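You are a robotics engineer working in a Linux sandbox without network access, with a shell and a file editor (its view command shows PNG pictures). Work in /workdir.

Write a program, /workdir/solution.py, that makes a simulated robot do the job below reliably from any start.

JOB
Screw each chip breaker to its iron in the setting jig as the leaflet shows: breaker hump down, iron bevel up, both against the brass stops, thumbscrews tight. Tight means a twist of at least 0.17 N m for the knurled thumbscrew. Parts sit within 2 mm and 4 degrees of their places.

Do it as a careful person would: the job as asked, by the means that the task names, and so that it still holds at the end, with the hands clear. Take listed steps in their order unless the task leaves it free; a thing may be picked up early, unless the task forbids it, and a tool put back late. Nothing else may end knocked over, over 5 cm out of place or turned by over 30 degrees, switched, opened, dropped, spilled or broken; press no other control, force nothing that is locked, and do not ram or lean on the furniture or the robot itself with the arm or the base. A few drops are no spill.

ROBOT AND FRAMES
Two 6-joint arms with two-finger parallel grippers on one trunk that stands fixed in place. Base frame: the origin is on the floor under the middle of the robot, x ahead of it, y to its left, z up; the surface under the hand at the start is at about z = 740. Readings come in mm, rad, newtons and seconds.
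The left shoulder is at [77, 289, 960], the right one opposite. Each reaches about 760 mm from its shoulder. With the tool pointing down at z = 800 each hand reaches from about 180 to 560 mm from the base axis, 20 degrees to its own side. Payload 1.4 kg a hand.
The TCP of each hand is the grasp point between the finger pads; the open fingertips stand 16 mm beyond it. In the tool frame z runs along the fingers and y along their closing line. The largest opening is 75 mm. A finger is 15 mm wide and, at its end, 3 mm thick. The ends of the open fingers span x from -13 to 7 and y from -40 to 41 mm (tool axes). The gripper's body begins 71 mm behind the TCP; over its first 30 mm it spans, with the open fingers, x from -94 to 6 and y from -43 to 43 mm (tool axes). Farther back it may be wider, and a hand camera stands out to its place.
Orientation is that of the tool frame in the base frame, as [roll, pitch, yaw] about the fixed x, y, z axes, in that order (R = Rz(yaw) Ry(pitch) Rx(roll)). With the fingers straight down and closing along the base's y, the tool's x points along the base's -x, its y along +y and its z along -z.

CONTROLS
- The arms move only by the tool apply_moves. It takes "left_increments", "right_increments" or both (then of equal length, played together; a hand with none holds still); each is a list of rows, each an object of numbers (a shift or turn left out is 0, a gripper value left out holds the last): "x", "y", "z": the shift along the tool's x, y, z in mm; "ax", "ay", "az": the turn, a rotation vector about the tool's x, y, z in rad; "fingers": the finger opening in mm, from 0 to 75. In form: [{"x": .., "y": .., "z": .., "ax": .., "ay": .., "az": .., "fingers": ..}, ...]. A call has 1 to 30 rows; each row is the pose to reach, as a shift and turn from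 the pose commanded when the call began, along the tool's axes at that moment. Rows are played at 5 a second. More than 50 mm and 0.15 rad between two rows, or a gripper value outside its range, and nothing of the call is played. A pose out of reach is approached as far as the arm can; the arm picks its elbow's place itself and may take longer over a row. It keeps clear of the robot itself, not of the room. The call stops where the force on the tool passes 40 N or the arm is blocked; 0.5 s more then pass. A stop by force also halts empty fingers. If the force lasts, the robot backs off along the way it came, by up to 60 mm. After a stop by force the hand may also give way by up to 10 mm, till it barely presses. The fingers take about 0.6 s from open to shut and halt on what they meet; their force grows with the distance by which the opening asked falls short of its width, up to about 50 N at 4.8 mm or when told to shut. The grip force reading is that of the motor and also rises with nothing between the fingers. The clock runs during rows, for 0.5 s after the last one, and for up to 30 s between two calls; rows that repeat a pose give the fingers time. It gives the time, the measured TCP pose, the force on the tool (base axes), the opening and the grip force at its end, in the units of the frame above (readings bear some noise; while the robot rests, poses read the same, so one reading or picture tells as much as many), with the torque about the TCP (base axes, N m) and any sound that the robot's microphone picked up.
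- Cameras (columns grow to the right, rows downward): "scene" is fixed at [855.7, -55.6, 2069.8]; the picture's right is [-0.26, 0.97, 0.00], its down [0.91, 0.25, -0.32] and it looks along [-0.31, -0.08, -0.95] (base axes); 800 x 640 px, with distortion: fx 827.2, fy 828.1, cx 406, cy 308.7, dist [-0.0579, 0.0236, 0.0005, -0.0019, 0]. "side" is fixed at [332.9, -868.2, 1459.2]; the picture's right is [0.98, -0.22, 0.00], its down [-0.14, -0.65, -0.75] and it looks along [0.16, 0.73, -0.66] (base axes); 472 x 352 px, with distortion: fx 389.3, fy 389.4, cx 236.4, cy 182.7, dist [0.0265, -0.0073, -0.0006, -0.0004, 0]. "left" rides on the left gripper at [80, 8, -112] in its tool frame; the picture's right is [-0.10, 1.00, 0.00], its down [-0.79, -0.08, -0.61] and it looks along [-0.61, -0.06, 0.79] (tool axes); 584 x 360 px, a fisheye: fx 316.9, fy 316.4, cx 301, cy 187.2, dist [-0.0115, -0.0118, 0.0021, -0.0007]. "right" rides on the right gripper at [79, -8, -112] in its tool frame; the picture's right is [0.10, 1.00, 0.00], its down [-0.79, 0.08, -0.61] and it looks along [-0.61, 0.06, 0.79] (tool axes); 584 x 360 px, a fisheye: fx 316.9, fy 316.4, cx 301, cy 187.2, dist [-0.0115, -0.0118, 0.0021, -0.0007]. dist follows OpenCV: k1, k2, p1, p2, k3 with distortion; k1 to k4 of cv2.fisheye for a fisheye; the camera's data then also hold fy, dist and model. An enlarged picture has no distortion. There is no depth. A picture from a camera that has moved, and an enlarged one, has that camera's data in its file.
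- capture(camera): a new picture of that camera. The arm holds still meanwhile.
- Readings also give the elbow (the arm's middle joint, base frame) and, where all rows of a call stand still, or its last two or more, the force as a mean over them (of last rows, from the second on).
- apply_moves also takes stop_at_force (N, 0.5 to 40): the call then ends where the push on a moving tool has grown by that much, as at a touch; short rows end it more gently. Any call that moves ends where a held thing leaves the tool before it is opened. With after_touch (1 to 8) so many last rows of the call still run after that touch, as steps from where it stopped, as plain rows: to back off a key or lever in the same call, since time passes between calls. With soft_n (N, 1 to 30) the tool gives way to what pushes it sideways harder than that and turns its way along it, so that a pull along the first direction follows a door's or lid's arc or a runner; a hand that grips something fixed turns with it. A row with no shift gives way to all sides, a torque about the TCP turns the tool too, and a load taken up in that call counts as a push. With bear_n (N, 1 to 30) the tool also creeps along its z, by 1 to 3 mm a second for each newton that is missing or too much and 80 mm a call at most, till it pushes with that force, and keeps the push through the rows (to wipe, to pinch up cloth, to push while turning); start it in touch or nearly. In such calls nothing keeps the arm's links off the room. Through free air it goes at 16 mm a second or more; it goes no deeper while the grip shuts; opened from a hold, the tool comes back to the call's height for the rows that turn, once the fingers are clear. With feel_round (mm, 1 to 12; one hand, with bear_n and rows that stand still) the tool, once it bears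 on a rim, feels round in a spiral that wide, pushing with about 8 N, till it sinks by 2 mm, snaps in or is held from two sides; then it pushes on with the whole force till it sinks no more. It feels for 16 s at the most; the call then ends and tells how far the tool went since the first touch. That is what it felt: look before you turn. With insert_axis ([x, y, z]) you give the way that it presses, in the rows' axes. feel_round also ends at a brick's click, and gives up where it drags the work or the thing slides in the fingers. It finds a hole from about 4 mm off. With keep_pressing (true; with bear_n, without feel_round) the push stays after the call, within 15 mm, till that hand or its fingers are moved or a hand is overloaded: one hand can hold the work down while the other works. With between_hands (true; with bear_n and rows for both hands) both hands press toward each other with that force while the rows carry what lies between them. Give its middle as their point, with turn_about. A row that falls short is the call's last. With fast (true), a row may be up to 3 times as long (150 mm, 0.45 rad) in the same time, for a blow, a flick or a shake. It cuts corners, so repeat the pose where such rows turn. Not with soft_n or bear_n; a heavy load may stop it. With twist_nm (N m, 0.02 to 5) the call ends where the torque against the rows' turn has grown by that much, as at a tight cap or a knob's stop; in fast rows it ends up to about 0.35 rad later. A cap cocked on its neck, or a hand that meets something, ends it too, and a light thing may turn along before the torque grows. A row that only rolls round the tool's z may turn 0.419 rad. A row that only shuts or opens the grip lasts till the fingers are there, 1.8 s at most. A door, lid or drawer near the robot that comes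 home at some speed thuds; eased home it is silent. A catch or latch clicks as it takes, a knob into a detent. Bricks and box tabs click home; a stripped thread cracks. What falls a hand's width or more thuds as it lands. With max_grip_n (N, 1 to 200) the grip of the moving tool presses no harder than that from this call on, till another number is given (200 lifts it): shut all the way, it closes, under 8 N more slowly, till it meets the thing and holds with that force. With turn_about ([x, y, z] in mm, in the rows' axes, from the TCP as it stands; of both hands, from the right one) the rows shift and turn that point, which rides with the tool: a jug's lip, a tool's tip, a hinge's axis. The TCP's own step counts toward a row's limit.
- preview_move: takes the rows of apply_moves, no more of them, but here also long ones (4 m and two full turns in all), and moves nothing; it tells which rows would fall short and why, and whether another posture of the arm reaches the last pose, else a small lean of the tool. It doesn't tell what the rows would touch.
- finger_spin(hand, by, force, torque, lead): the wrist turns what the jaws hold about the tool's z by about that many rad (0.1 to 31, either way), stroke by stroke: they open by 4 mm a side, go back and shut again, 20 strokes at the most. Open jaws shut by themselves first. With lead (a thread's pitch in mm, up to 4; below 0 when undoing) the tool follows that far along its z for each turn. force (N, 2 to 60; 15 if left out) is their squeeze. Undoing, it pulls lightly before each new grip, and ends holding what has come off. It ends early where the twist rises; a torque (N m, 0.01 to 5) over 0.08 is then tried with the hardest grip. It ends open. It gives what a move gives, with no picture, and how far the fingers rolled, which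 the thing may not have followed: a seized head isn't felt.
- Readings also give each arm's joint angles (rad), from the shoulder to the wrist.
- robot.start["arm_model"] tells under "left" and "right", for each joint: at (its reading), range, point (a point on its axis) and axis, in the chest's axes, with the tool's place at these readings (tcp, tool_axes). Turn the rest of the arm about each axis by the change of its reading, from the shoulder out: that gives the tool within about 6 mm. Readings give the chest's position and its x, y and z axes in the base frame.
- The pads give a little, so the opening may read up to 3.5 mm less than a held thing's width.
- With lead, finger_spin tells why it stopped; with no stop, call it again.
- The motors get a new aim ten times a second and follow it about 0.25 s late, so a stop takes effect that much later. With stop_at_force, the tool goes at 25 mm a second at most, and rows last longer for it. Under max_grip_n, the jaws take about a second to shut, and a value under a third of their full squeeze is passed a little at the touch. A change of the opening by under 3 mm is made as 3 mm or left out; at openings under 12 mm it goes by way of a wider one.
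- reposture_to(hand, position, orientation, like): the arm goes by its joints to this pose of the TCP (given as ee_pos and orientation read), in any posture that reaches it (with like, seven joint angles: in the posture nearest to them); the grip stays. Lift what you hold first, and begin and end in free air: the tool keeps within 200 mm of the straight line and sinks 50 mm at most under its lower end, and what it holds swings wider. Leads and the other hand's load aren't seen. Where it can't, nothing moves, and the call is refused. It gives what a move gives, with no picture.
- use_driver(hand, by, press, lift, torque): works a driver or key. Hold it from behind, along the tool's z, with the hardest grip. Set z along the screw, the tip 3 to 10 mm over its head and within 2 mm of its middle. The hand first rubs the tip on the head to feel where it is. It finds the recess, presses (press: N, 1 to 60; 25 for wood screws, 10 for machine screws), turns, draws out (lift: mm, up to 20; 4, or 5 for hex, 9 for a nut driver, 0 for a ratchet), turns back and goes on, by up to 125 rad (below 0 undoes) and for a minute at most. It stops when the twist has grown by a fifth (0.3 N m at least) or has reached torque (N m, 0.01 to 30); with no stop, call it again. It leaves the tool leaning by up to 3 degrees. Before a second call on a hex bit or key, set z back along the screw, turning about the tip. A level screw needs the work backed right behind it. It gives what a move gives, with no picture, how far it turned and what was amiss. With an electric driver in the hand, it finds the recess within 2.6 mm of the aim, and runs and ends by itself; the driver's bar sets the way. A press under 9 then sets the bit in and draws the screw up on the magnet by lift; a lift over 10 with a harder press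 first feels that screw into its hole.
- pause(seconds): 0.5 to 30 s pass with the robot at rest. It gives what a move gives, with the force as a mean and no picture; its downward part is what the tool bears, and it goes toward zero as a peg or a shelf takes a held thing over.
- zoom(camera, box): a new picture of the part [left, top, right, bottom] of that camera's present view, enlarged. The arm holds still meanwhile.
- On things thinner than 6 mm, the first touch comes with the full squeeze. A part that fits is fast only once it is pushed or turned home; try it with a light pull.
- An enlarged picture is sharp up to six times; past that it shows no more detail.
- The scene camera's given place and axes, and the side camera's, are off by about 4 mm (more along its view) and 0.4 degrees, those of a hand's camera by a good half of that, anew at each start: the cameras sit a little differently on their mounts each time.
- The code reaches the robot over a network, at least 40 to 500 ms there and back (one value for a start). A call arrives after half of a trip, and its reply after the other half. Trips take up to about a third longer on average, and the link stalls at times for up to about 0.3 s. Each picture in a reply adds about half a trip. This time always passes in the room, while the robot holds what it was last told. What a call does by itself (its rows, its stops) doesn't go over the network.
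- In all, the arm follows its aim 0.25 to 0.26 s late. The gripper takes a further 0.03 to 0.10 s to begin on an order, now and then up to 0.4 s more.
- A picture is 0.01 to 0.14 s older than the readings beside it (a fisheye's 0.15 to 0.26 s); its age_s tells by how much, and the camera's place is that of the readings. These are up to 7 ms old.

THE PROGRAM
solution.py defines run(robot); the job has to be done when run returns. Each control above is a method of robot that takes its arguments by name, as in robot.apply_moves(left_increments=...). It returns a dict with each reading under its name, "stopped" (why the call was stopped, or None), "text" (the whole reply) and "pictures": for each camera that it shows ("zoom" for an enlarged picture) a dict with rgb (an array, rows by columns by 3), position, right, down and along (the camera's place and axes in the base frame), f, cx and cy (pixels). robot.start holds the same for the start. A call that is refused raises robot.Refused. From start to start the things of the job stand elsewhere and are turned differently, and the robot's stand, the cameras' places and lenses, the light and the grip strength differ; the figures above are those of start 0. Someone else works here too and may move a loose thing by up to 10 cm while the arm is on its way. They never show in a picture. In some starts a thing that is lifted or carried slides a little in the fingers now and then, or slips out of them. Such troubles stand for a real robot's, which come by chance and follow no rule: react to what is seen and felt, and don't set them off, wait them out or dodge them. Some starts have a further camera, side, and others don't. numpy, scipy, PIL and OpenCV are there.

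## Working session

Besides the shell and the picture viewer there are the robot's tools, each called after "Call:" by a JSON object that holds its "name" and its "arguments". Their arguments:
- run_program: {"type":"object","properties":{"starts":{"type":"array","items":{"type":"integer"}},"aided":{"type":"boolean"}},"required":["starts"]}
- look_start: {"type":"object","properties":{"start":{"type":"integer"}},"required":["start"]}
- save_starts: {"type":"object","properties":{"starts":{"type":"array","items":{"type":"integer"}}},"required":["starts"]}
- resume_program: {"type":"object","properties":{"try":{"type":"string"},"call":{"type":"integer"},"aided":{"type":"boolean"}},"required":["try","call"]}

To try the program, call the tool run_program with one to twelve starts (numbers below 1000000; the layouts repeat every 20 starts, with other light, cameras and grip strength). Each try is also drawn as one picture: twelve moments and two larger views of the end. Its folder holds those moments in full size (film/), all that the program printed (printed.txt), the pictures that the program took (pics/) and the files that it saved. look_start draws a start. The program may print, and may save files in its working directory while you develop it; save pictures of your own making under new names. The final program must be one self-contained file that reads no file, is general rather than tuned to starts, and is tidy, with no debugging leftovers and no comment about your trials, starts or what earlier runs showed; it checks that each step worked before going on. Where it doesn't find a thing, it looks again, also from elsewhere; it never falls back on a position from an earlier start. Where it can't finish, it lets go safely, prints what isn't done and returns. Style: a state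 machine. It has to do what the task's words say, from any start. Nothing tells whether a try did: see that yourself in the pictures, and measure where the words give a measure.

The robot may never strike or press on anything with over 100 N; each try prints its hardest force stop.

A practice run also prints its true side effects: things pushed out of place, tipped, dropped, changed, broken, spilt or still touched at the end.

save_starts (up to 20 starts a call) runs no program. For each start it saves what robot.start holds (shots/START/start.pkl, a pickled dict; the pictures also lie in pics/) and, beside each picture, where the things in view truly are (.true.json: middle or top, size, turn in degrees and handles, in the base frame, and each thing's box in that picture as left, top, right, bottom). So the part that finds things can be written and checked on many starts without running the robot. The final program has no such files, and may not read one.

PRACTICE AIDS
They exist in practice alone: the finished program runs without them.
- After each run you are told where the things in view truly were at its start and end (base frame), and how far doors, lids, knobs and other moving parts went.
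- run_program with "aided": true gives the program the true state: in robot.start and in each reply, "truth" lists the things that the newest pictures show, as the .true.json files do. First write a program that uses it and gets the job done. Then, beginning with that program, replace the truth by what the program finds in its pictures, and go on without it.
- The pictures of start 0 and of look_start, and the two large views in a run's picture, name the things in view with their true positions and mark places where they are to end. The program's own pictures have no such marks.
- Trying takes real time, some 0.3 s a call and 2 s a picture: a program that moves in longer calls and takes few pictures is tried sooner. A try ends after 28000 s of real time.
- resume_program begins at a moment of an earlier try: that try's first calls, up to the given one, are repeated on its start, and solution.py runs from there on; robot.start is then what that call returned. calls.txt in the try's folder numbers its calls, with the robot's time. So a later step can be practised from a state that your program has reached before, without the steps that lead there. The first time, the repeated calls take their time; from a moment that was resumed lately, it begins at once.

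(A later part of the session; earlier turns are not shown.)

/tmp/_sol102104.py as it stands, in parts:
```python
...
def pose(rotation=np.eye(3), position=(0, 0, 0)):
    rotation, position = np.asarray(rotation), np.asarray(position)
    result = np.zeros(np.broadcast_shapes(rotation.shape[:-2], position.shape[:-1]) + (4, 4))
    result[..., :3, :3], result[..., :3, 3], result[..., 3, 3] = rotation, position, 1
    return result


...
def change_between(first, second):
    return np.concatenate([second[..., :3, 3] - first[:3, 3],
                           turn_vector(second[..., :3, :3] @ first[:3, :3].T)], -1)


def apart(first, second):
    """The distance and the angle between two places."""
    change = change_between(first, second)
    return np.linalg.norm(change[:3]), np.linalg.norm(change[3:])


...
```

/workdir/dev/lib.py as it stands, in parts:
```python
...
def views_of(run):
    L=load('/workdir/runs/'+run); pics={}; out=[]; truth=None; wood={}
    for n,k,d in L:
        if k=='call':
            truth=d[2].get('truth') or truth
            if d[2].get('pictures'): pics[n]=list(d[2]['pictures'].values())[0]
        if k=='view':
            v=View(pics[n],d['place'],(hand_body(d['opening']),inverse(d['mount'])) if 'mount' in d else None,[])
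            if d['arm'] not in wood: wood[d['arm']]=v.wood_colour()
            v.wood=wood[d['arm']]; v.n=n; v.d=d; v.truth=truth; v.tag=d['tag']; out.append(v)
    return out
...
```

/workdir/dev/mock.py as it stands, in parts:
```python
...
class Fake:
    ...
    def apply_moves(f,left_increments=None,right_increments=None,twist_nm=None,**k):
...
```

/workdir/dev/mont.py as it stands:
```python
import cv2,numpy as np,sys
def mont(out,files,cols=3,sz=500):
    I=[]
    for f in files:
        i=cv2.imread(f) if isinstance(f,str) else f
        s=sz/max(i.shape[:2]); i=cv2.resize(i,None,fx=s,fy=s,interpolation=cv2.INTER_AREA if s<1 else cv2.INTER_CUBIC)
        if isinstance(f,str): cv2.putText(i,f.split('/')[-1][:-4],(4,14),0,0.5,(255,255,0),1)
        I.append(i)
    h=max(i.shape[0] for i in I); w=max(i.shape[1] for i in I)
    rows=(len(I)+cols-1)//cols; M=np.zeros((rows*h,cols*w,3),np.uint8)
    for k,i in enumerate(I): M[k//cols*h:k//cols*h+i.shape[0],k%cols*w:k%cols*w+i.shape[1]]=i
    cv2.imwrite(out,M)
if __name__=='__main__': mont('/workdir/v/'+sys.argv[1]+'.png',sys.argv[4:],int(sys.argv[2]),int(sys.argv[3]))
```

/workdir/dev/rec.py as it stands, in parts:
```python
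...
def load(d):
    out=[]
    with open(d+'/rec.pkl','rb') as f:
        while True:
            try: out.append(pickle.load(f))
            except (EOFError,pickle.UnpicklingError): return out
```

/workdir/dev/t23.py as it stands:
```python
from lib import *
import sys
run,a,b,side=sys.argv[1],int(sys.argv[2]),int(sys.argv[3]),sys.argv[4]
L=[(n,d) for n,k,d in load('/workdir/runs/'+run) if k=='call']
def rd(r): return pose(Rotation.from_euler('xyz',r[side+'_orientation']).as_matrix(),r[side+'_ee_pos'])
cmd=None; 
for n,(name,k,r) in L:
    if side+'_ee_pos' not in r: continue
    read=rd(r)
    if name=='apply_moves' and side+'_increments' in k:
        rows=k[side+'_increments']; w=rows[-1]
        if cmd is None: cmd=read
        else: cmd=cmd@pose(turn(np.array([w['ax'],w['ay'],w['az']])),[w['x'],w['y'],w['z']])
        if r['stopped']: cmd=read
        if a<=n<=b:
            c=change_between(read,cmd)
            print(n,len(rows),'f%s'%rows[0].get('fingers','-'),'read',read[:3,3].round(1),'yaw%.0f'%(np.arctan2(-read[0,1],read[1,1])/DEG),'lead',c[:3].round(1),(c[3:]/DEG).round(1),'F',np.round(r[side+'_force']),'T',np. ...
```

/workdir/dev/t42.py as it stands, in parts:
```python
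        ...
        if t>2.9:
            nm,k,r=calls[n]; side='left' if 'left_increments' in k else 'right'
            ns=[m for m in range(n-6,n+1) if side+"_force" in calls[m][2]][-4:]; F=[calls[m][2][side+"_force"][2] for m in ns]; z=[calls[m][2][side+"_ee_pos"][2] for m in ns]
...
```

```bash
cd /workdir/dev; W=170 ./lg 047_start144 120 130;  python3 t23.py 047_start144 123 128 left | tail -4; grep -h STOPPED ../runs/044*/log.txt | cut -c1-130; python3 t23.py 044_start148 436 447 right;  W=170 ./lg 044_start148 430 478
```

```text
[120 197]   sighting medium B near (-26.7 240.0 18.9 y90.2 t0.0@-104) r0.99 true(-25 240 16 y90 t0 top18)
[128 217]   sighting medium B near (-166.2 238.2 18.5 y91.2 t0.3@-135) r0.97 true(-165 238 16 y91 t0 top18)
[128 217] PRINT Not done: the medium chip breaker isn't in its place; the narrow iron isn't in its place; the medium iron isn't in its place; the wide iron isn't in its p
[128 217] END troubles 0 moves 4 tight 0 real 26 cpu 4
123 2 f- read [642.7  59.  792.4] yaw-15 lead [ 1.3 -0.2  2.5] [-0.2 -0.4  0.3] F [ 5. -2. -1.] T [-0.01  0.01  0.01] 
124 30 f- read [595.9  57.2 775.8] yaw-14 lead [-25.6   6.3 -19.2] [ 1.6  6.2 -0.5] F [ 6. -1.  6.] T [ 0.01 -0.1  -0.03] 
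125 30 f- read [480.3  53.6 775.1] yaw-14 lead [-26.9   9.  -19.3] [ 1.8  6.8 -0.5] F [ 6. -1.  5.] T [ 0.04 -0.14  0.02] 
126 6 f- read [473.2  61.5 806.5] yaw-15 lead [ 0.8 -0.5  0.7] [-0.2 -0.2 -0.2] F [-1.  1.  1.] T [-0.01  0.02  0.01] 
[358 563] STOPPED stopped in row 3 (right hand): the held thing left the tool; the commanded pose is now the
[940 1605] STOPPED stopped in row 1 (right hand): the force on the tool passed its limit at 40 N (the reading
[504 968] STOPPED stopped in row 1 (left hand): the force on the tool passed its limit at 40 N (the readings
[446 740] STOPPED stopped in row 1 (right hand): the force on the tool passed its limit at 40 N (the reading
[475 785] STOPPED stopped in row 1 (right hand): the force on the tool passed its limit at 40 N (the reading
[502 825] STOPPED stopped in row 1 (right hand): the force on the tool passed its limit at 40 N (the reading
[756 1248] STOPPED stopped in row 3 (right hand): the force on the tool passed its limit at 43 N (the reading
[758 1252] STOPPED stopped in row 8 (right hand): the held thing left the tool; the commanded pose is now the
[780 1281] STOPPED stopped in row 1 (right hand): the force on the tool passed its limit at 40 N (the reading
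[936 1548] STOPPED stopped in row 1 (right hand): the force on the tool passed its limit at 40 N (the reading
[804 1348] STOPPED stopped in row 1 (right hand): the force on the tool passed its limit at 40 N (the reading
[446 745] STOPPED stopped in row 5 (right hand): the held thing left the tool; the commanded pose is now the
[477 790] STOPPED stopped in row 4 (right hand): the held thing left the tool; the commanded pose is now the
[890 1488] STOPPED stopped in row 1 (right hand): the force on the tool passed its limit at 40 N (the reading
[186 341] STOPPED stopped in row 10 (right hand): the held thing left the tool; the commanded pose is now th
436 2 f- read [449.4 -45.3 790.2] yaw68 lead [ 2.9  0.1 -1.9] [-0.2 -0.   0. ] F [ 0. -0.  1.] T [ 0.    0.02 -0.01] 
437 2 f- read [449.  -44.9 788.7] yaw68 lead [ 3.2 -0.3 -1. ] [-0.2 -0.3 -0.1] F [-3. -2.  0.] T [-0.04 -0.04 -0.03] 
438 4 f0.0 read [449.3 -44.8 788.4] yaw68 lead [ 2.9 -0.4 -0.7] [-0.2 -0.3 -0.1] F [-1. -0.  0.] T [0.03 0.   0.01] 
439 3 f- read [449.1 -45.1 787.4] yaw68 lead [ 3.1 -0.1 -3.7] [-0.2 -0.3 -0. ] F [4. 2. 9.] T [ 0.02  0.1  -0.02] 
440 10 f- read [447.1 -45.3 787. ] yaw9 lead [ 2.6  0.2 -3.7] [ 0.  -0.3 -0.8] F [-2. -3.  6.] T [0.03 0.05 0.1 ] 
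441 4 f35.0 read [446.8 -45.5 788.2] yaw8 lead [ 2.9  0.4 -0.9] [-0.1 -0.3 -0.4] F [-2. -2.  1.] T [ 0.01 -0.03  0.03] 
442 12 f- read [449.5 -44.6 788.2] yaw62 lead [ 2.4 -0.4 -0. ] [-0.  -0.4 -0.2] F [4. 3. 3.] T [-0.01  0.08 -0.05] 
443 2 f- read [449.6 -45.7 787.9] yaw62 lead [2.  0.2 0.8] [ 0.  -0.5 -0. ] F [ 3.  2. -0.] T [-0.04  0.05 -0.03] 
444 2 f- read [448.1 -46.3 788.3] yaw62 lead [3.1 1.  1.1] [-0.2 -0.3 -0.1] F [-1. -1. -1.] T [-0.04 -0.03 -0.05] 
445 3 f- read [447.4 -46.2 784.9] yaw62 lead [  3.9   0.8 -10.5] [-0.1 -0.5 -0.1] F [-4. -2. 19.] T [-0.02  0.27  0.07] 
446 4 f0.0 read [448.2 -46.1 787.6] yaw62 lead [0. 0. 0.] [0. 0. 0.] F [3. 2. 3.] T [-0.05  0.04 -0.02] S
447 4 f38.5 read [450.2 -46.7 787.6] yaw62 lead [-2.   0.6 -0. ] [0.3 0.7 0.1] F [1. 2. 5.] T [ 0.    0.11 -0.03] 
[431 712]   grip 21.8
[433 717]   stroke 2.52 (-76 80 46 yaw-21 lean12 cant-0) T [-0.11 -0.1   0.03] F [-6. -3.  5.] true(-75 80 32 y309 t0 top40)
[438 727]   grip 21.8
[440 731]   stroke 2.83 (-77 80 46 yaw6 lean12 cant-0) T [0.03 0.05 0.1 ] F [-2. -3.  6.] true(-75 80 31 y250 t0 top40)
[446 740] STOPPED stopped in row 1 (right hand): the force on the tool passed its limit at 40 N (the reading
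[446 740]   grip 26.5
[446 740] TROUBLE turn_screw the thumbscrew isn't between the fingers
[446 740] PRINT turn_screw: the thumbscrew isn't between the fingers
[446 740] RECOVER
[448 744] REACH_SCREW
[452 748]   sighting screw near (-75.2 79.9 35.7 y0.2 t0.9@99) r0.85 true(-75 80 31 y249 t0 top40)
[460 760]   grip 21.4
[461 762]   stroke 3.00 (-76 79 44 yaw-5 lean12 cant-0) T [ 0.02 -0.02  0.11] F [-3. -4. 18.] true(-75 80 31 y203 t0 top40)
[469 774]   grip 21.1
[470 776]   stroke 3.13 (-77 79 43 yaw-5 lean12 cant-0) T [-0.12  0.15  0.22] F [-3. -2. 20.] true(-75 80 31 y158 t0 top40)
[475 785] STOPPED stopped in row 1 (right hand): the force on the tool passed its limit at 40 N (the reading
[475 785]   grip 28.6
[475 785] TROUBLE turn_screw the thumbscrew isn't between the fingers
[475 785] PRINT turn_screw: the thumbscrew isn't between the fingers
[475 785] RECOVER
[477 788] REACH_SCREW
```

```bash
cd /workdir/dev; W=170 ./lg 044_start150 425 527 | grep -v "PRINT\|RECOVER"; python3 t23.py 044_start150 441 447 right; python3 t23.py 044_start150 473 478 right;  python3 t23.py 044_start148 753 759 right
```

```text
[426 708]   grip 21.2
[427 710]   stroke 3.13 (-77 -1 44 yaw-12 lean12 cant-0) T [-0.02  0.37  0.22] F [ 4.  1. 15.] true(-75 0 31 y148 t0 top40)
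[432 719]   grip 21.2
[433 722]   stroke 3.25 (-77 -0 44 yaw-11 lean12 cant-1) T [0.1  0.11 0.24] F [-2. -1. 16.] true(-75 0 31 y103 t0 top40)
[438 731]   grip 21.2
[439 733]   stroke 3.38 (-76 -2 43 yaw-11 lean12 cant-0) T [-0.05 -0.04  0.35] F [-5. -2. 14.] true(-75 0 31 y60 t0 top40)
[440 735] TEXT right hand out of reach, approached as far as the arm can: row 1 (row 1: the arm can't take that pose from this posture; short by 0.0 mm and 0.052 rad)
[445 743]   grip 19.3
[446 745] STOPPED stopped in row 5 (right hand): the held thing left the tool; the commanded pose is now the
[446 745]   stroke 3.51 (-60 5 45 yaw10 lean16 cant0) T [ 0.05 -0.04  0.02] F [6. 1. 6.] true(-75 0 31 y59 t0 top40)
[446 745] TROUBLE turn_screw the hand has met something while it turned the thumbscrew
[448 748] REACH_SCREW
[452 751]   sighting screw near (-75.8 0.7 35.5 y0.2 t1.1@93) r0.81 true(-75 0 31 y59 t0 top40)
[460 764]   grip 21.4
[461 766]   stroke 3.51 (-77 -1 44 yaw-16 lean12 cant-0) T [ 0.11 -0.04  0.49] F [-7. -2. 17.] true(-75 0 31 y29 t0 top40)
[462 768] TEXT right hand out of reach, approached as far as the arm can: row 1 (row 1: the arm can't take that pose from this posture; short by 0.0 mm and 0.07 rad)
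[469 777]   grip 21.4
[470 779]   stroke 3.63 (-75 -2 41 yaw-15 lean12 cant-0) T [-0.03  0.18  0.54] F [-2. -2. 29.] true(-75 0 31 y29 t0 top40)
[471 781] TEXT right hand out of reach, approached as far as the arm can: row 1 (row 1: the arm can't take that pose from this posture; short by 0.0 mm and 0.07 rad)
[476 788]   grip 18.9
[477 790] STOPPED stopped in row 4 (right hand): the held thing left the tool; the commanded pose is now the
[477 790]   stroke 3.75 (-60 6 46 yaw9 lean16 cant1) T [0.08 0.04 0.03] F [-1.  0. 14.] true(-75 0 31 y29 t0 top40)
[477 790] TROUBLE turn_screw the hand has met something while it turned the thumbscrew
[479 794] REACH_SCREW
[483 796]   sighting screw near (-76.0 0.3 35.7 y0.2 t0.7@-119) r0.82 true(-75 0 31 y30 t0 top40)
[492 809]   grip 21.4
[493 812]   stroke 3.75 (-75 -1 44 yaw-10 lean13 cant-0) T [ 0.03 -0.02  0.53] F [ 2. -1. 17.] true(-75 0 31 y29 t0 top40)
[494 814] TEXT right hand out of reach, approached as far as the arm can: row 1 (row 1: the arm can't take that pose from this posture; short by 0.0 mm and 0.07 rad)
[499 821]   grip 0.0
[499 821] TROUBLE turn_screw the thumbscrew isn't between the fingers
[501 825] REACH_SCREW
[506 830]   sighting screw near (-76.1 0.3 35.8 y0.0 t0.4@-178) r0.82 true(-75 0 31 y30 t0 top40)
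[515 843]   grip 21.4
[516 845]   stroke 3.88 (-78 -0 44 yaw-10 lean12 cant-0) T [0.13 0.12 0.56] F [-3. -3. 17.] true(-75 0 31 y29 t0 top40)
[517 847] TEXT right hand out of reach, approached as far as the arm can: row 1 (row 1: the arm can't take that pose from this posture; short by 0.0 mm and 0.07 rad)
[517 847] LEAVE_SCREW
[521 850]   sighting screw near (-75.7 0.7 35.8 y0.3 t0.4@158) r0.82 true(-75 0 31 y29 t0 top40)
[521 850] APPROACH screw r c0.0 (-239 22 23 yaw-2 lean-0 cant0) -> (-75.4 -88.0 38.0 y0.0 t0.0@0) grasp
[527 857]   sighting screw near (-240.0 23.3 12.3 y1.0 t0.5@137) r0.82 true(-240 23 9 y251 t0 top17)
[527 857] GRASP screw r c0.0 (-239 23 23 yaw-2 lean0 cant-0) -> (-75.4 -88.0 38.0 y0.0 t0.0@0) grasp
441 11 f- read [ 559.8 -168.8  785. ] yaw36 lead [-13.5  -4.2   1.5] [-0.7  3.9 -2.1] F [ 4.  1. 13.] T [ 0.24  0.21 -0.02] 
442 2 f- read [ 558.9 -170.7  785.1] yaw37 lead [-19.2  -6.1   3.8] [-1.3  5.2 -2.4] F [-1.  0.  9.] T [ 0.16  0.03 -0.06] 
443 2 f- read [ 555.5 -171.8  785.6] yaw37 lead [-21.8  -7.8   5.7] [-1.5  5.6 -2.7] F [4. 1. 6.] T [ 0.15 -0.03 -0.1 ] 
444 3 f- read [ 553.4 -172.2  781. ] yaw37 lead [-19.9  -7.3  -4.7] [-1.5  5.3 -2.6] F [ 3.  1. 23.] T [0.28 0.22 0.03] 
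445 4 f0.0 read [ 554.  -172.4  781.8] yaw37 lead [-20.5  -7.1  -5.5] [-1.6  5.4 -2.7] F [-0. -0. 23.] T [ 0.18  0.26 -0.02] 
446 8 f- read [ 565.6 -170.4  786.3] yaw12 lead [0. 0. 0.] [0. 0. 0.] F [6. 1. 6.] T [ 0.05 -0.04  0.02] S
447 4 f36.0 read [ 566.2 -177.1  786.7] yaw12 lead [-0.6  6.7 -0.4] [1.5 0.1 0.3] F [-0. -2.  6.] T [0.13 0.06 0.03] 
473 2 f- read [ 555.6 -171.7  781.3] yaw31 lead [-8.5 -3.  16.9] [ 0.7  3.4 -6.9] F [-1. -0. 23.] T [ 0.32  0.22 -0.1 ] 
474 2 f- read [ 556.3 -172.8  782.7] yaw31 lead [-13.9  -4.3  18.3] [ 0.3  4.4 -6.9] F [ 0. -0. 20.] T [ 0.2  0.1 -0.1] 
475 3 f- read [ 553.6 -174.1  774.4] yaw31 lead [-11.2  -2.6  11.6] [ 0.4  3.6 -6.8] F [-1. -1. 30.] T [ 0.23  0.16 -0.1 ] 
476 4 f0.0 read [ 553.4 -173.9  774.5] yaw31 lead [-11.   -2.8  11.5] [ 0.2  3.8 -7.1] F [ 2.  1. 32.] T [ 0.15  0.2  -0.05] 
477 8 f- read [ 565.4 -170.2  784.5] yaw11 lead [0. 0. 0.] [0. 0. 0.] F [-1.  0. 14.] T [0.08 0.04 0.03] S
478 4 f36.0 read [ 564.9 -161.8  783.2] yaw12 lead [ 0.5 -8.4  1.3] [-1.9 -0.2 -0.5] F [ 1.  4. 11.] T [-0.17  0.05  0.02] 
754 2 f- read [ 440.6 -218.8  783.6] yaw41 lead [19.8 10.3 10.5] [ 3.4 -4.5 -1.7] F [-6.  1. 23.] T [-0.33 -0.08 -0.14] 
755 2 f- read [ 440.9 -219.2  783.6] yaw41 lead [25.  11.1 11.8] [ 3.2 -5.6 -1.5] F [-4.  2. 25.] T [-0.42  0.01 -0.1 ] 
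756 3 f- read [ 439.7 -219.6  784.4] yaw41 lead [0. 0. 0.] [0. 0. 0.] F [ 2.  2. 18.] T [-0.28 -0.06 -0.01] S
757 4 f0.0 read [ 442.7 -222.5  784.3] yaw41 lead [-3.   2.9  0.1] [1.  0.7 0.2] F [-1.  1. 14.] T [-0.18 -0.17  0.04] 
758 8 f- read [ 423.6 -216.4  785.3] yaw-6 lead [0. 0. 0.] [0. 0. 0.] F [-1.  0.  0.] T [ 0.03  0.03 -0.02] S
759 4 f36.0 read [ 425.8 -217.6  786. ] yaw-6 lead [-2.2  1.2 -0.7] [ 0.2  0.6 -0.2] F [-1.  0.  2.] T [-0.04  0.02  0.  ] 
```

```bash
cd /workdir/dev; python3 t23.py 044_start150 434 441 right; python3 t23.py 044_start150 461 473 right; python3 t23.py 044_start148 749 754 right; grep -c "out of reach" ../runs/044*/log.txt; grep -h "out of reach" ../runs/044*/log.txt | cut -d' ' -f4- | sed 's/.*can: //' | cut -c1-110| sort | uniq -c | sort -rn | head -12; sed -n 440,442p ../runs/044_start150/calls.txt | cut -c1-300
```

```text
434 4 f35.0 read [ 547.1 -176.   787.8] yaw-11 lead [-0.8  1.2 -2.6] [-0.1  0.1  0. ] F [-4. -1.  0.] T [ 0.01 -0.01  0.  ] 
435 11 f- read [ 548.7 -174.6  790. ] yaw36 lead [-0.4  0.1 -3.6] [0.  0.3 0.3] F [-4. -2. -1.] T [-0.03  0.02 -0.04] 
436 2 f- read [ 549.1 -175.1  789.5] yaw37 lead [-0.6 -0.1 -3.7] [-0.2  0.4  0.1] F [-1. -0.  0.] T [-0.03  0.01  0.  ] 
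437 3 f- read [ 548.3 -175.2  784.2] yaw37 lead [  0.2  -0.1 -13.4] [-0.2  0.1  0.1] F [-4. -1. 15.] T [0.02 0.05 0.03] 
438 4 f0.0 read [ 549.5 -175.2  784.7] yaw37 lead [ -1.   -0.1 -13.9] [-0.1  0.3  0.5] F [-2. -1. 13.] T [ 0.14  0.35 -0.06] 
439 8 f- read [ 548.5 -177.5  783.7] yaw-9 lead [ -1.7   2.6 -13.6] [ 0.1  0.3 -2.6] F [-5. -2. 14.] T [-0.05 -0.04  0.35] 
440 4 f35.0 read [ 549.7 -177.6  787.6] yaw-8 lead [-2.9  2.7 -2.5] [ 0.2  0.6 -2.7] F [-0. -0.  1.] T [ 0.03 -0.02  0.06] 
441 11 f- read [ 559.8 -168.8  785. ] yaw36 lead [-13.5  -4.2   1.5] [-0.7  3.9 -2.1] F [ 4.  1. 13.] T [ 0.24  0.21 -0.02] 
461 8 f- read [ 547.7 -177.   783.6] yaw-14 lead [ 4.4  3.5 -7.3] [ 0.8 -1.  -3.2] F [-7. -2. 17.] T [ 0.11 -0.04  0.49] 
462 4 f35.0 read [ 548.6 -177.4  786.9] yaw-13 lead [3.5 3.9 4.4] [ 1.  -0.8 -3.9] F [2. 0. 2.] T [ 0.01 -0.02 -0.01] 
463 11 f- read [ 545.3 -174.9  784. ] yaw29 lead [7.2 2.1 8.5] [ 1.1 -1.1 -2.4] F [-5. -1. 16.] T [ 0.03  0.05 -0.17] 
466 2 f- read [ 545.6 -175.5  784.5] yaw31 lead [8.6 1.5 9.3] [ 1.  -1.3 -2.7] F [ 2.  1. 15.] T [-0.03  0.13 -0.16] 
467 2 f- read [ 546.  -176.6  784.3] yaw30 lead [ 9.8  1.7 10.4] [ 1.  -1.6 -2.5] F [-5. -1. 15.] T [-0.05  0.03 -0.13] 
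468 3 f- read [ 543.9 -177.4  779.7] yaw31 lead [12.1  2.8 -0. ] [ 1.1 -2.1 -2.6] F [-4. -0. 29.] T [ 0.03  0.15 -0.17] 
469 4 f0.0 read [ 545.1 -178.   779.7] yaw31 lead [10.9  3.4 -0. ] [ 1.3 -1.4 -3.2] F [-2. -1. 29.] T [ 0.06  0.15 -0.06] 
470 8 f- read [ 548.8 -178.1  780.2] yaw-13 lead [6.  4.7 0.5] [ 1.6 -1.  -7.4] F [-2. -2. 29.] T [-0.03  0.18  0.54] 
471 4 f35.0 read [ 551.6 -177.8  786.9] yaw-12 lead [3.  4.1 8.8] [ 1.6 -0.  -7.9] F [1. 1. 3.] T [-0.03  0.    0.  ] 
472 11 f- read [ 554.9 -171.6  780.3] yaw29 lead [-3.4 -0.5 14.6] [ 1.   1.9 -6.3] F [-0. -1. 28.] T [ 0.32  0.26 -0.15] 
473 2 f- read [ 555.6 -171.7  781.3] yaw31 lead [-8.5 -3.  16.9] [ 0.7  3.4 -6.9] F [-1. -0. 23.] T [ 0.32  0.22 -0.1 ] 
749 8 f- read [ 448.1 -217.5  783.6] yaw-3 lead [ 5.9  7.9 -7.3] [ 1.9 -1.4 -3. ] F [-4.  0. 26.] T [-0.17 -0.07  0.43] 
750 4 f35.0 read [ 449.  -217.5  786.7] yaw-3 lead [5.  7.9 4.6] [ 2.2 -1.  -3.1] F [-0. -0.  3.] T [ 0.   -0.01 -0.03] 
751 11 f- read [ 440.4 -218.3  783.3] yaw40 lead [14.5  9.8  9.4] [ 3.  -3.2 -1.3] F [-4.  0. 24.] T [-0.24  0.04 -0.18] 
754 2 f- read [ 440.6 -218.8  783.6] yaw41 lead [19.8 10.3 10.5] [ 3.4 -4.5 -1.7] F [-6.  1. 23.] T [-0.33 -0.08 -0.14] 
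../runs/044_start141/log.txt:1
../runs/044_start142/log.txt:0
../runs/044_start144/log.txt:0
../runs/044_start145/log.txt:0
../runs/044_start147/log.txt:0
../runs/044_start148/log.txt:5
../runs/044_start149/log.txt:1
../runs/044_start150/log.txt:6
../runs/044_start151/log.txt:0
../runs/044_start152/log.txt:0
../runs/044_start153/log.txt:0
../runs/044_start159/log.txt:0
      6 row 1 (row 1: the arm can't take that pose from this posture; short by 0.0 mm and 0.052 rad)
      4 row 1 (row 1: the arm can't take that pose from this posture; short by 0.0 mm and 0.07 rad)
      2 row 1 (row 1: the arm can't take that pose from this posture; short by 0.0 mm and 0.087 rad)
      1 row 1 (row 1: the arm can't take that pose from this posture; short by 1.0 mm and 0.052 rad)
440 735.1 s apply_moves
441 737.9 s apply_moves
442 738.9 s apply_moves
```

```bash
cd /workdir; cat > solution.py <<'E'
import numpy as np
def run(robot):
    s=robot.start
    print([l[:400] for l in s['text'].split('\n') if 'reach' in l or 'command' in l], s['stopped'])
    def p(r): print(r['right_ee_pos'],np.round(np.degrees(r['right_orientation']),1),r['right_force'])
    p(s)
    p(robot.apply_moves(right_increments=[{}]*4))
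    p(robot.apply_moves(right_increments=[{'z':-10}]*4))
    p(robot.apply_moves(right_increments=[{'z':-10}]*4))
    p(robot.apply_moves(right_increments=[{'z':-10}]*4))
E
```

```text
(no output)
```

Call:
{"name": "resume_program", "arguments": {"try": "044_start150", "call": 440}}

```text
start 150: the program ran to its end; ended at 741 s after 4 calls; force stops 0; side effects: none; picture: runs/048_start150/film.png
truly, at the start (base frame, mm): narrow chip breaker middle [510.0, 60.0, 756.0], turned -90.0 degrees; narrow plane iron middle [600.0, -450.0, 757.0], turned -90.0 degrees; medium chip breaker middle [600.0, 60.0, 756.0], turned -90.0 degrees; medium plane iron middle [433.0, -439.0, 757.0], turned -92.0 degrees; wide chip breaker middle [420.0, 60.0, 756.0], turned -90.0 degrees; wide plane iron middle [510.0, -450.0, 757.0], turned -90.0 degrees; knurled thumbscrew middle [377.0, -67.0, 749.0], turned 137.0 degrees; knurled thumbscrew middle [385.0, -157.0, 749.0], turned 71.0 degrees; knurled thumbscrew middle [390.0, -233.0, 751.0], turned -99.0 degrees; steel knob ring middle [385.0, 460.0, 744.0], turned -90.0 degrees; plane frog middle [395.0, 332.0, 752.0], turned -90.0 degrees; plane handle middle [510.0, 356.0, 805.0], turned -90.0 degrees; plane knob middle [510.0, 270.0, 774.0], turned -90.0 degrees; grey plane body middle [510.0, 590.0, 776.0], turned -90.0 degrees; knurled handle bolt middle [610.0, 265.0, 812.0], turned -90.0 degrees
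truly, at the end (base frame, mm): narrow chip breaker middle [566.0, -100.0, 764.0], turned -180.0 degrees; narrow plane iron middle [546.0, -100.0, 768.0], turned 180.0 degrees; medium chip breaker middle [566.0, -180.0, 764.0], turned -180.0 degrees; medium plane iron middle [540.0, -180.0, 768.0], turned -180.0 degrees; wide chip breaker middle [566.0, -268.0, 764.0], turned -180.0 degrees; wide plane iron middle [536.0, -268.0, 768.0], turned 180.0 degrees; knurled thumbscrew middle [550.0, -180.0, 771.0], turned -120.0 degrees; knurled thumbscrew middle [385.0, -157.0, 749.0], turned 71.0 degrees; knurled thumbscrew middle [390.0, -233.0, 751.0], turned -99.0 degrees; chip breaker leaflet middle [814.0, -171.0, 873.0], turned -90.0 degrees; steel knob ring middle [385.0, 460.0, 744.0], turned -90.0 degrees; plane frog middle [395.0, 332.0, 752.0], turned -90.0 degrees; plane handle middle [510.0, 356.0, 805.0], turned -90.0 degrees; grey plane body middle [510.0, 590.0, 776.0], turned -90.0 degrees; plane knob middle [510.0, 270.0, 774.0], turned -90.0 degrees
["right hand out of reach, approached as far as the arm can: row 1 (row 1: the arm can't take that pose from this posture; short by 0.0 mm and 0.052 rad)"] None
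[549.5, -177.5, 787.4] [-178.1   13.9  172. ] [-1.0, 0.0, -1.1]
[549.5, -177.5, 787.4] [-178.1   13.9  172. ] [-0.2, -1.2, 1.2]
[548.5, -175.0, 786.0] [-178.1   14.5  172.2] [6.4, -0.4, 7.1]
[543.3, -174.3, 790.3] [-177.9   13.9  172.2] [4.5, 1.4, -1.1]
[540.9, -173.6, 799.5] [-177.9   13.9  172.1] [3.9, 1.0, -0.9]
```

```bash
cd /workdir/dev; cat > t43.py <<'E'
import sys,glob,re
from lib import *
for d in sorted(glob.glob('/workdir/runs/'+sys.argv[1]+'*')):
    calls={n:x for n,k,x in load(d) if k=='call'}; txt=open(d+'/log.txt').read()
    bad={int(x) for x in re.findall(r'\[(\d+) \d+\] TEXT \w+ hand out of reach',txt)}
    out=[]
    for m in re.finditer(r'\[(\d+) \d+\] +stroke ([\d.]+)',txt):
        n=int(m[1])
        if float(m[2])<2.9: continue
        nm,k,r=calls[n]; side='left' if 'left_increments' in k else 'right'
        rd=lambda r: pose(Rotation.from_euler('xyz',r[side+'_orientation']).as_matrix(),r[side+'_ee_pos'])
        j=[x for x in range(n-3,n) if side+'_ee_pos' in calls[x][2]][-1]
        w=k[side+'_increments'][-1]; want=np.linalg.norm([w['ax'],w['ay'],w['az']]); got=apart(rd(calls[j][2]),rd(r))[1]
        after=change_between(rd(r),rd(calls[n+1][2]))[5]
        if want-got>2.2*DEG or n+1 in bad: out.append('%.1f/%.1f%s'%((want-got)/DEG,-after/DEG,'*' if n+1 in bad else ''))
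    print(d[-3:],' '.join(out))
E
python3 t43.py 044; grep -B3 "out of reach" ../runs/044_start14[19]/log.txt | cut -c1-170
```

```text
141 2.5/2.4 3.0/2.5 2.8/2.0 2.6/2.1 2.9/2.3 2.3/1.6 2.4/2.0 3.1/2.6 4.7/4.1 4.5/3.7 4.6/4.3 4.7/4.1 3.8/3.5 3.0/3.3 3.6/3.5
142 2.7/1.9 2.9/2.5 5.3/4.9 5.4/4.7 5.2/4.7 5.2/4.8 2.3/1.6 2.4/1.8 3.0/2.4 3.3/2.8 3.4/2.8 3.5/2.6 3.0/2.7 2.2/1.6 2.9/2.3 3.0/2.7 2.8/1.7 3.2/2.6 3.2/3.1
144 2.4/1.9 2.9/2.0 5.3/5.1 4.9/4.9 4.5/3.6 5.3/4.7
145 3.8/3.2 2.8/2.2 3.9/3.7 4.0/3.2 4.2/3.3 3.9/3.4 2.3/1.5 2.3/1.8 3.4/2.8 3.9/3.5 4.2/3.6 4.0/3.6 4.2/3.5 2.2/1.3 2.3/1.9 2.8/2.1 4.2/3.8 4.1/3.8 4.2/3.8
147 2.6/2.0 5.4/5.2 5.3/5.3 4.6/4.2 2.2/2.1 2.7/2.3 5.5/4.5 5.2/4.7 4.8/4.2 5.1/4.8 3.1/2.9 3.5/3.3 2.5/2.2 2.2/2.3
148 2.9/-0.3* 3.5/0.1* 4.3/4.0 4.9/4.6 4.1/3.9 5.1/4.8 2.5/1.7 2.7/2.3 3.0/2.5 3.3/-0.1* 4.5/-0.9* 5.4/4.9 4.4/3.8 2.2/2.0 2.7/2.3 3.3/2.7 4.8/-0.7* 4.4/3.6 4.0/3.5
149 2.4/1.8 2.7/2.4 2.9/2.5 3.3/2.7 2.8/2.5 2.9/2.7 3.2/2.7 2.2/1.8 2.2/2.2 3.1/2.6 4.7/4.1 4.6/4.3 4.7/4.1 4.4/3.8 2.6/2.2 2.7/2.1 4.0/3.6 3.7/3.2 4.0/3.5 2.8/-0.3*
150 3.0/-0.1* 22.8/0.3 3.5/-0.7* 4.2/-0.5* 27.8/-0.5 3.5/-0.7* 3.6/-0.5* 2.5/2.2 3.2/2.7 5.3/4.6 4.9/4.5 4.9/4.1 4.9/4.7 2.4/2.0 3.9/3.9 2.3/1.9 3.6/3.2 2.7/-0.1* 3.3/3.3
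151 2.7/1.9 3.0/2.4 2.9/2.7 3.4/2.4 2.9/2.6 3.0/2.4 2.5/1.9 3.2/2.1 5.1/4.6 4.5/4.1 4.7/4.2 5.0/4.0 2.7/2.0 3.3/2.7 4.0/3.5 3.7/3.1 4.7/4.1 3.5/2.8
152 3.2/3.2 3.1/3.1 3.0/3.0 3.6/3.6 2.2/1.8 2.5/1.9 2.7/2.0 6.1/5.6 5.5/4.7 5.4/4.7 5.5/4.7 2.5/1.9 5.4/5.1 5.1/4.3 5.4/5.1 5.4/5.1
153 4.2/3.6 4.2/3.4 2.6/2.5 3.0/2.9 4.4/3.8 3.3/2.9 3.1/2.7 2.9/2.7 2.2/1.6 2.9/2.1 5.5/5.1 5.5/4.7 5.5/4.5 5.1/4.5 2.3/2.0 2.8/2.2 3.6/2.7 2.8/2.5 2.3/1.9 3.2/2.5
159 2.2/1.8 3.1/2.5 3.8/3.8 3.9/3.8 3.7/3.3 3.9/3.8 2.2/1.9 3.0/2.4 3.7/3.4 2.9/2.5 4.0/3.7 3.9/3.4 2.6/2.2 2.5/2.1 2.3/1.6 2.3/2.0 2.3/2.1
../runs/044_start141/log.txt-[638 1191] GRASP screw l c2.7 (-233 38 26 yaw-39 lean6 cant6) -> (-75.4 80.0 38.0 y0.0 t0.0@0) grasp
../runs/044_start141/log.txt-[641 1195]   learn l ok 353 0.92 [-0.4  0.5 -0.5] [0.1 0.1 0. ] (-233 40 41 yaw-39 lean6 cant6)
../runs/044_start141/log.txt-[642 1195]   sighting screw near (-231.1 40.7 11.8 y170.7 t43.4@177) r0.86 true(-228 40 8 y78 t44 top24)
../runs/044_start141/log.txt:[645 1200] TEXT left hand out of reach, approached as far as the arm can: row 1 (row 1: the arm can't take that pose from this posture; short
--
../runs/044_start149/log.txt-[843 1411]   stroke 3.75 (-75 -90 44 yaw14 lean13 cant-0) T [-0.04 -0.02  0.57] F [-1. -1. 23.] true(-75 -88 31 y319 t0 top40)
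../runs/044_start149/log.txt-[849 1420]   grip 21.1
../runs/044_start149/log.txt-[850 1422]   stroke 3.88 (-82 -90 44 yaw13 lean11 cant-1) T [ 0.32 -0.09  0.4 ] F [-4. -3. 23.] true(-75 -88 31 y319 t0 top40)
../runs/044_start149/log.txt:[851 1424] TEXT right hand out of reach, approached as far as the arm can: row 1 (row 1: the arm can't take that pose from this posture; shor
```

```bash
cd /workdir/dev; python3 t23.py 044_start141 640 649 left; W=200 ./lg 044_start141 630 680 | grep -v "PRINT\|RECOVER"; grep -h "out of reach" ../runs/03[3-7]*/log.txt | cut -d' ' -f4- | sed 's/.*can: //' | cut -c1-110| sort | uniq -c | sort -rn | head
```

```text
643 3 f- read [392.9 -40.5 782.2] yaw-34 lead [ 2.7 -0.4 -2.6] [-0.1 -0.3  0.5] F [-6.  7.  1.] T [-0.02 -0.04 -0.07] 
644 2 f- read [392.6 -40.2 781.3] yaw-32 lead [ 2.9 -0.9 -2.4] [ 1.7 -0.7  1.8] F [-2.  2.  1.] T [-0.03 -0.01 -0.03] 
645 2 f- read [391.2 -38.4 780. ] yaw-32 lead [ 4.5 -3.2 -1.3] [ 3.6 -1.4  3.6] F [-1.  1.  0.] T [ 0.02  0.03 -0.05] 
646 4 f47.4 read [392.9 -40.1 781.6] yaw-32 lead [ 2.8 -1.5 -2.9] [ 4.  -1.1  3.6] F [-1.  1.  1.] T [-0.01 -0.04  0.02] 
647 12 f- read [377.8 -25.8 814. ] yaw-32 lead [ 2.9 -5.2 -0.2] [ 3.6 -1.4  3.7] F [ 3. -4. -1.] T [ 0.01 -0.03  0.  ] 
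648 7 f- read [348.    6.4 911.2] yaw-32 lead [ -2.  -13.5   0.8] [ 3.8 -1.3  3.7] F [ 2. -3.  0.] T [ 0.   -0.02 -0.05] 
649 21 f60.0 read [ 240.2  469.4 1000.5] yaw45 lead [-33.2 -27.   26. ] [ 3.5 -1.2  3.4] F [-2. -2. -1.] T [ 0.02 -0.04 -0.01] 
[634 1187]   sighting screw near (-231.7 40.0 11.8 y-179.4 t41.3@164) r0.81 true(-228 40 8 y78 t44 top24)
[634 1187] APPROACH screw l c1.8 (-234 40 26 yaw-22 lean11 cant5) -> (-75.4 80.0 38.0 y0.0 t0.0@0) grasp
[638 1191]   sighting screw near (-231.8 39.3 11.8 y135.2 t43.8@147) r0.88 true(-228 40 8 y78 t44 top24)
[638 1191] GRASP screw l c2.7 (-233 38 26 yaw-39 lean6 cant6) -> (-75.4 80.0 38.0 y0.0 t0.0@0) grasp
[642 1195]   sighting screw near (-231.1 40.7 11.8 y170.7 t43.4@177) r0.86 true(-228 40 8 y78 t44 top24)
[645 1200] TEXT left hand out of reach, approached as far as the arm can: row 1 (row 1: the arm can't take that pose from this posture; short by 1.0 mm and 0.052 rad)
[645 1200] TROUBLE grasp the left arm can't reach that far
[647 1204] APPROACH screw r c1.4 (-233 41 23 yaw1 lean13 cant-4) -> (-75.4 80.0 38.0 y0.0 t0.0@0) grasp
[653 1218]   sighting screw near (-231.9 41.1 11.7 y-165.8 t42.7@-163) r0.82 true(-228 40 8 y78 t44 top24)
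[653 1218] APPROACH screw l c2.7 (-234 42 26 yaw23 lean12 cant-5) -> (-75.4 80.0 38.0 y0.0 t0.0@0) grasp
[659 1233]   sighting screw near (-231.6 41.4 11.5 y-156.1 t44.1@-155) r0.79 true(-228 40 8 y78 t44 top24)
[659 1233] APPROACH screw l c4.0 (-235 43 24 yaw39 lean12 cant-14) -> (-75.4 80.0 38.0 y0.0 t0.0@0) grasp
[663 1238]   sighting screw near (-231.8 40.4 11.8 y174.7 t44.8@178) r0.75 true(-228 40 8 y78 t44 top24)
[663 1238] APPROACH screw r c1.6 (-234 39 25 yaw-11 lean14 cant9) -> (-75.4 80.0 38.0 y0.0 t0.0@0) grasp
[669 1253]   sighting screw near (-231.5 41.0 11.6 y-164.7 t43.9@-164) r0.82 true(-228 40 8 y78 t44 top24)
[669 1253] APPROACH screw l c2.2 (-234 42 26 yaw23 lean13 cant-7) -> (-75.4 80.0 38.0 y0.0 t0.0@0) grasp
[675 1268]   sighting screw near (-231.9 41.4 11.6 y-160.8 t43.7@-156) r0.80 true(-228 40 8 y78 t44 top24)
[675 1268] GRASP screw l c2.6 (-236 40 25 yaw29 lean21 cant-4) -> (-75.4 80.0 38.0 y0.0 t0.0@0) grasp
[679 1272]   sighting screw near (-232.1 40.1 12.0 y162.7 t45.4@177) r0.78 true(-228 40 8 y78 t44 top24)
      1 row 1 (row 1: the arm can't take that pose from this posture; short by 0.0 mm and 0.087 rad)
```

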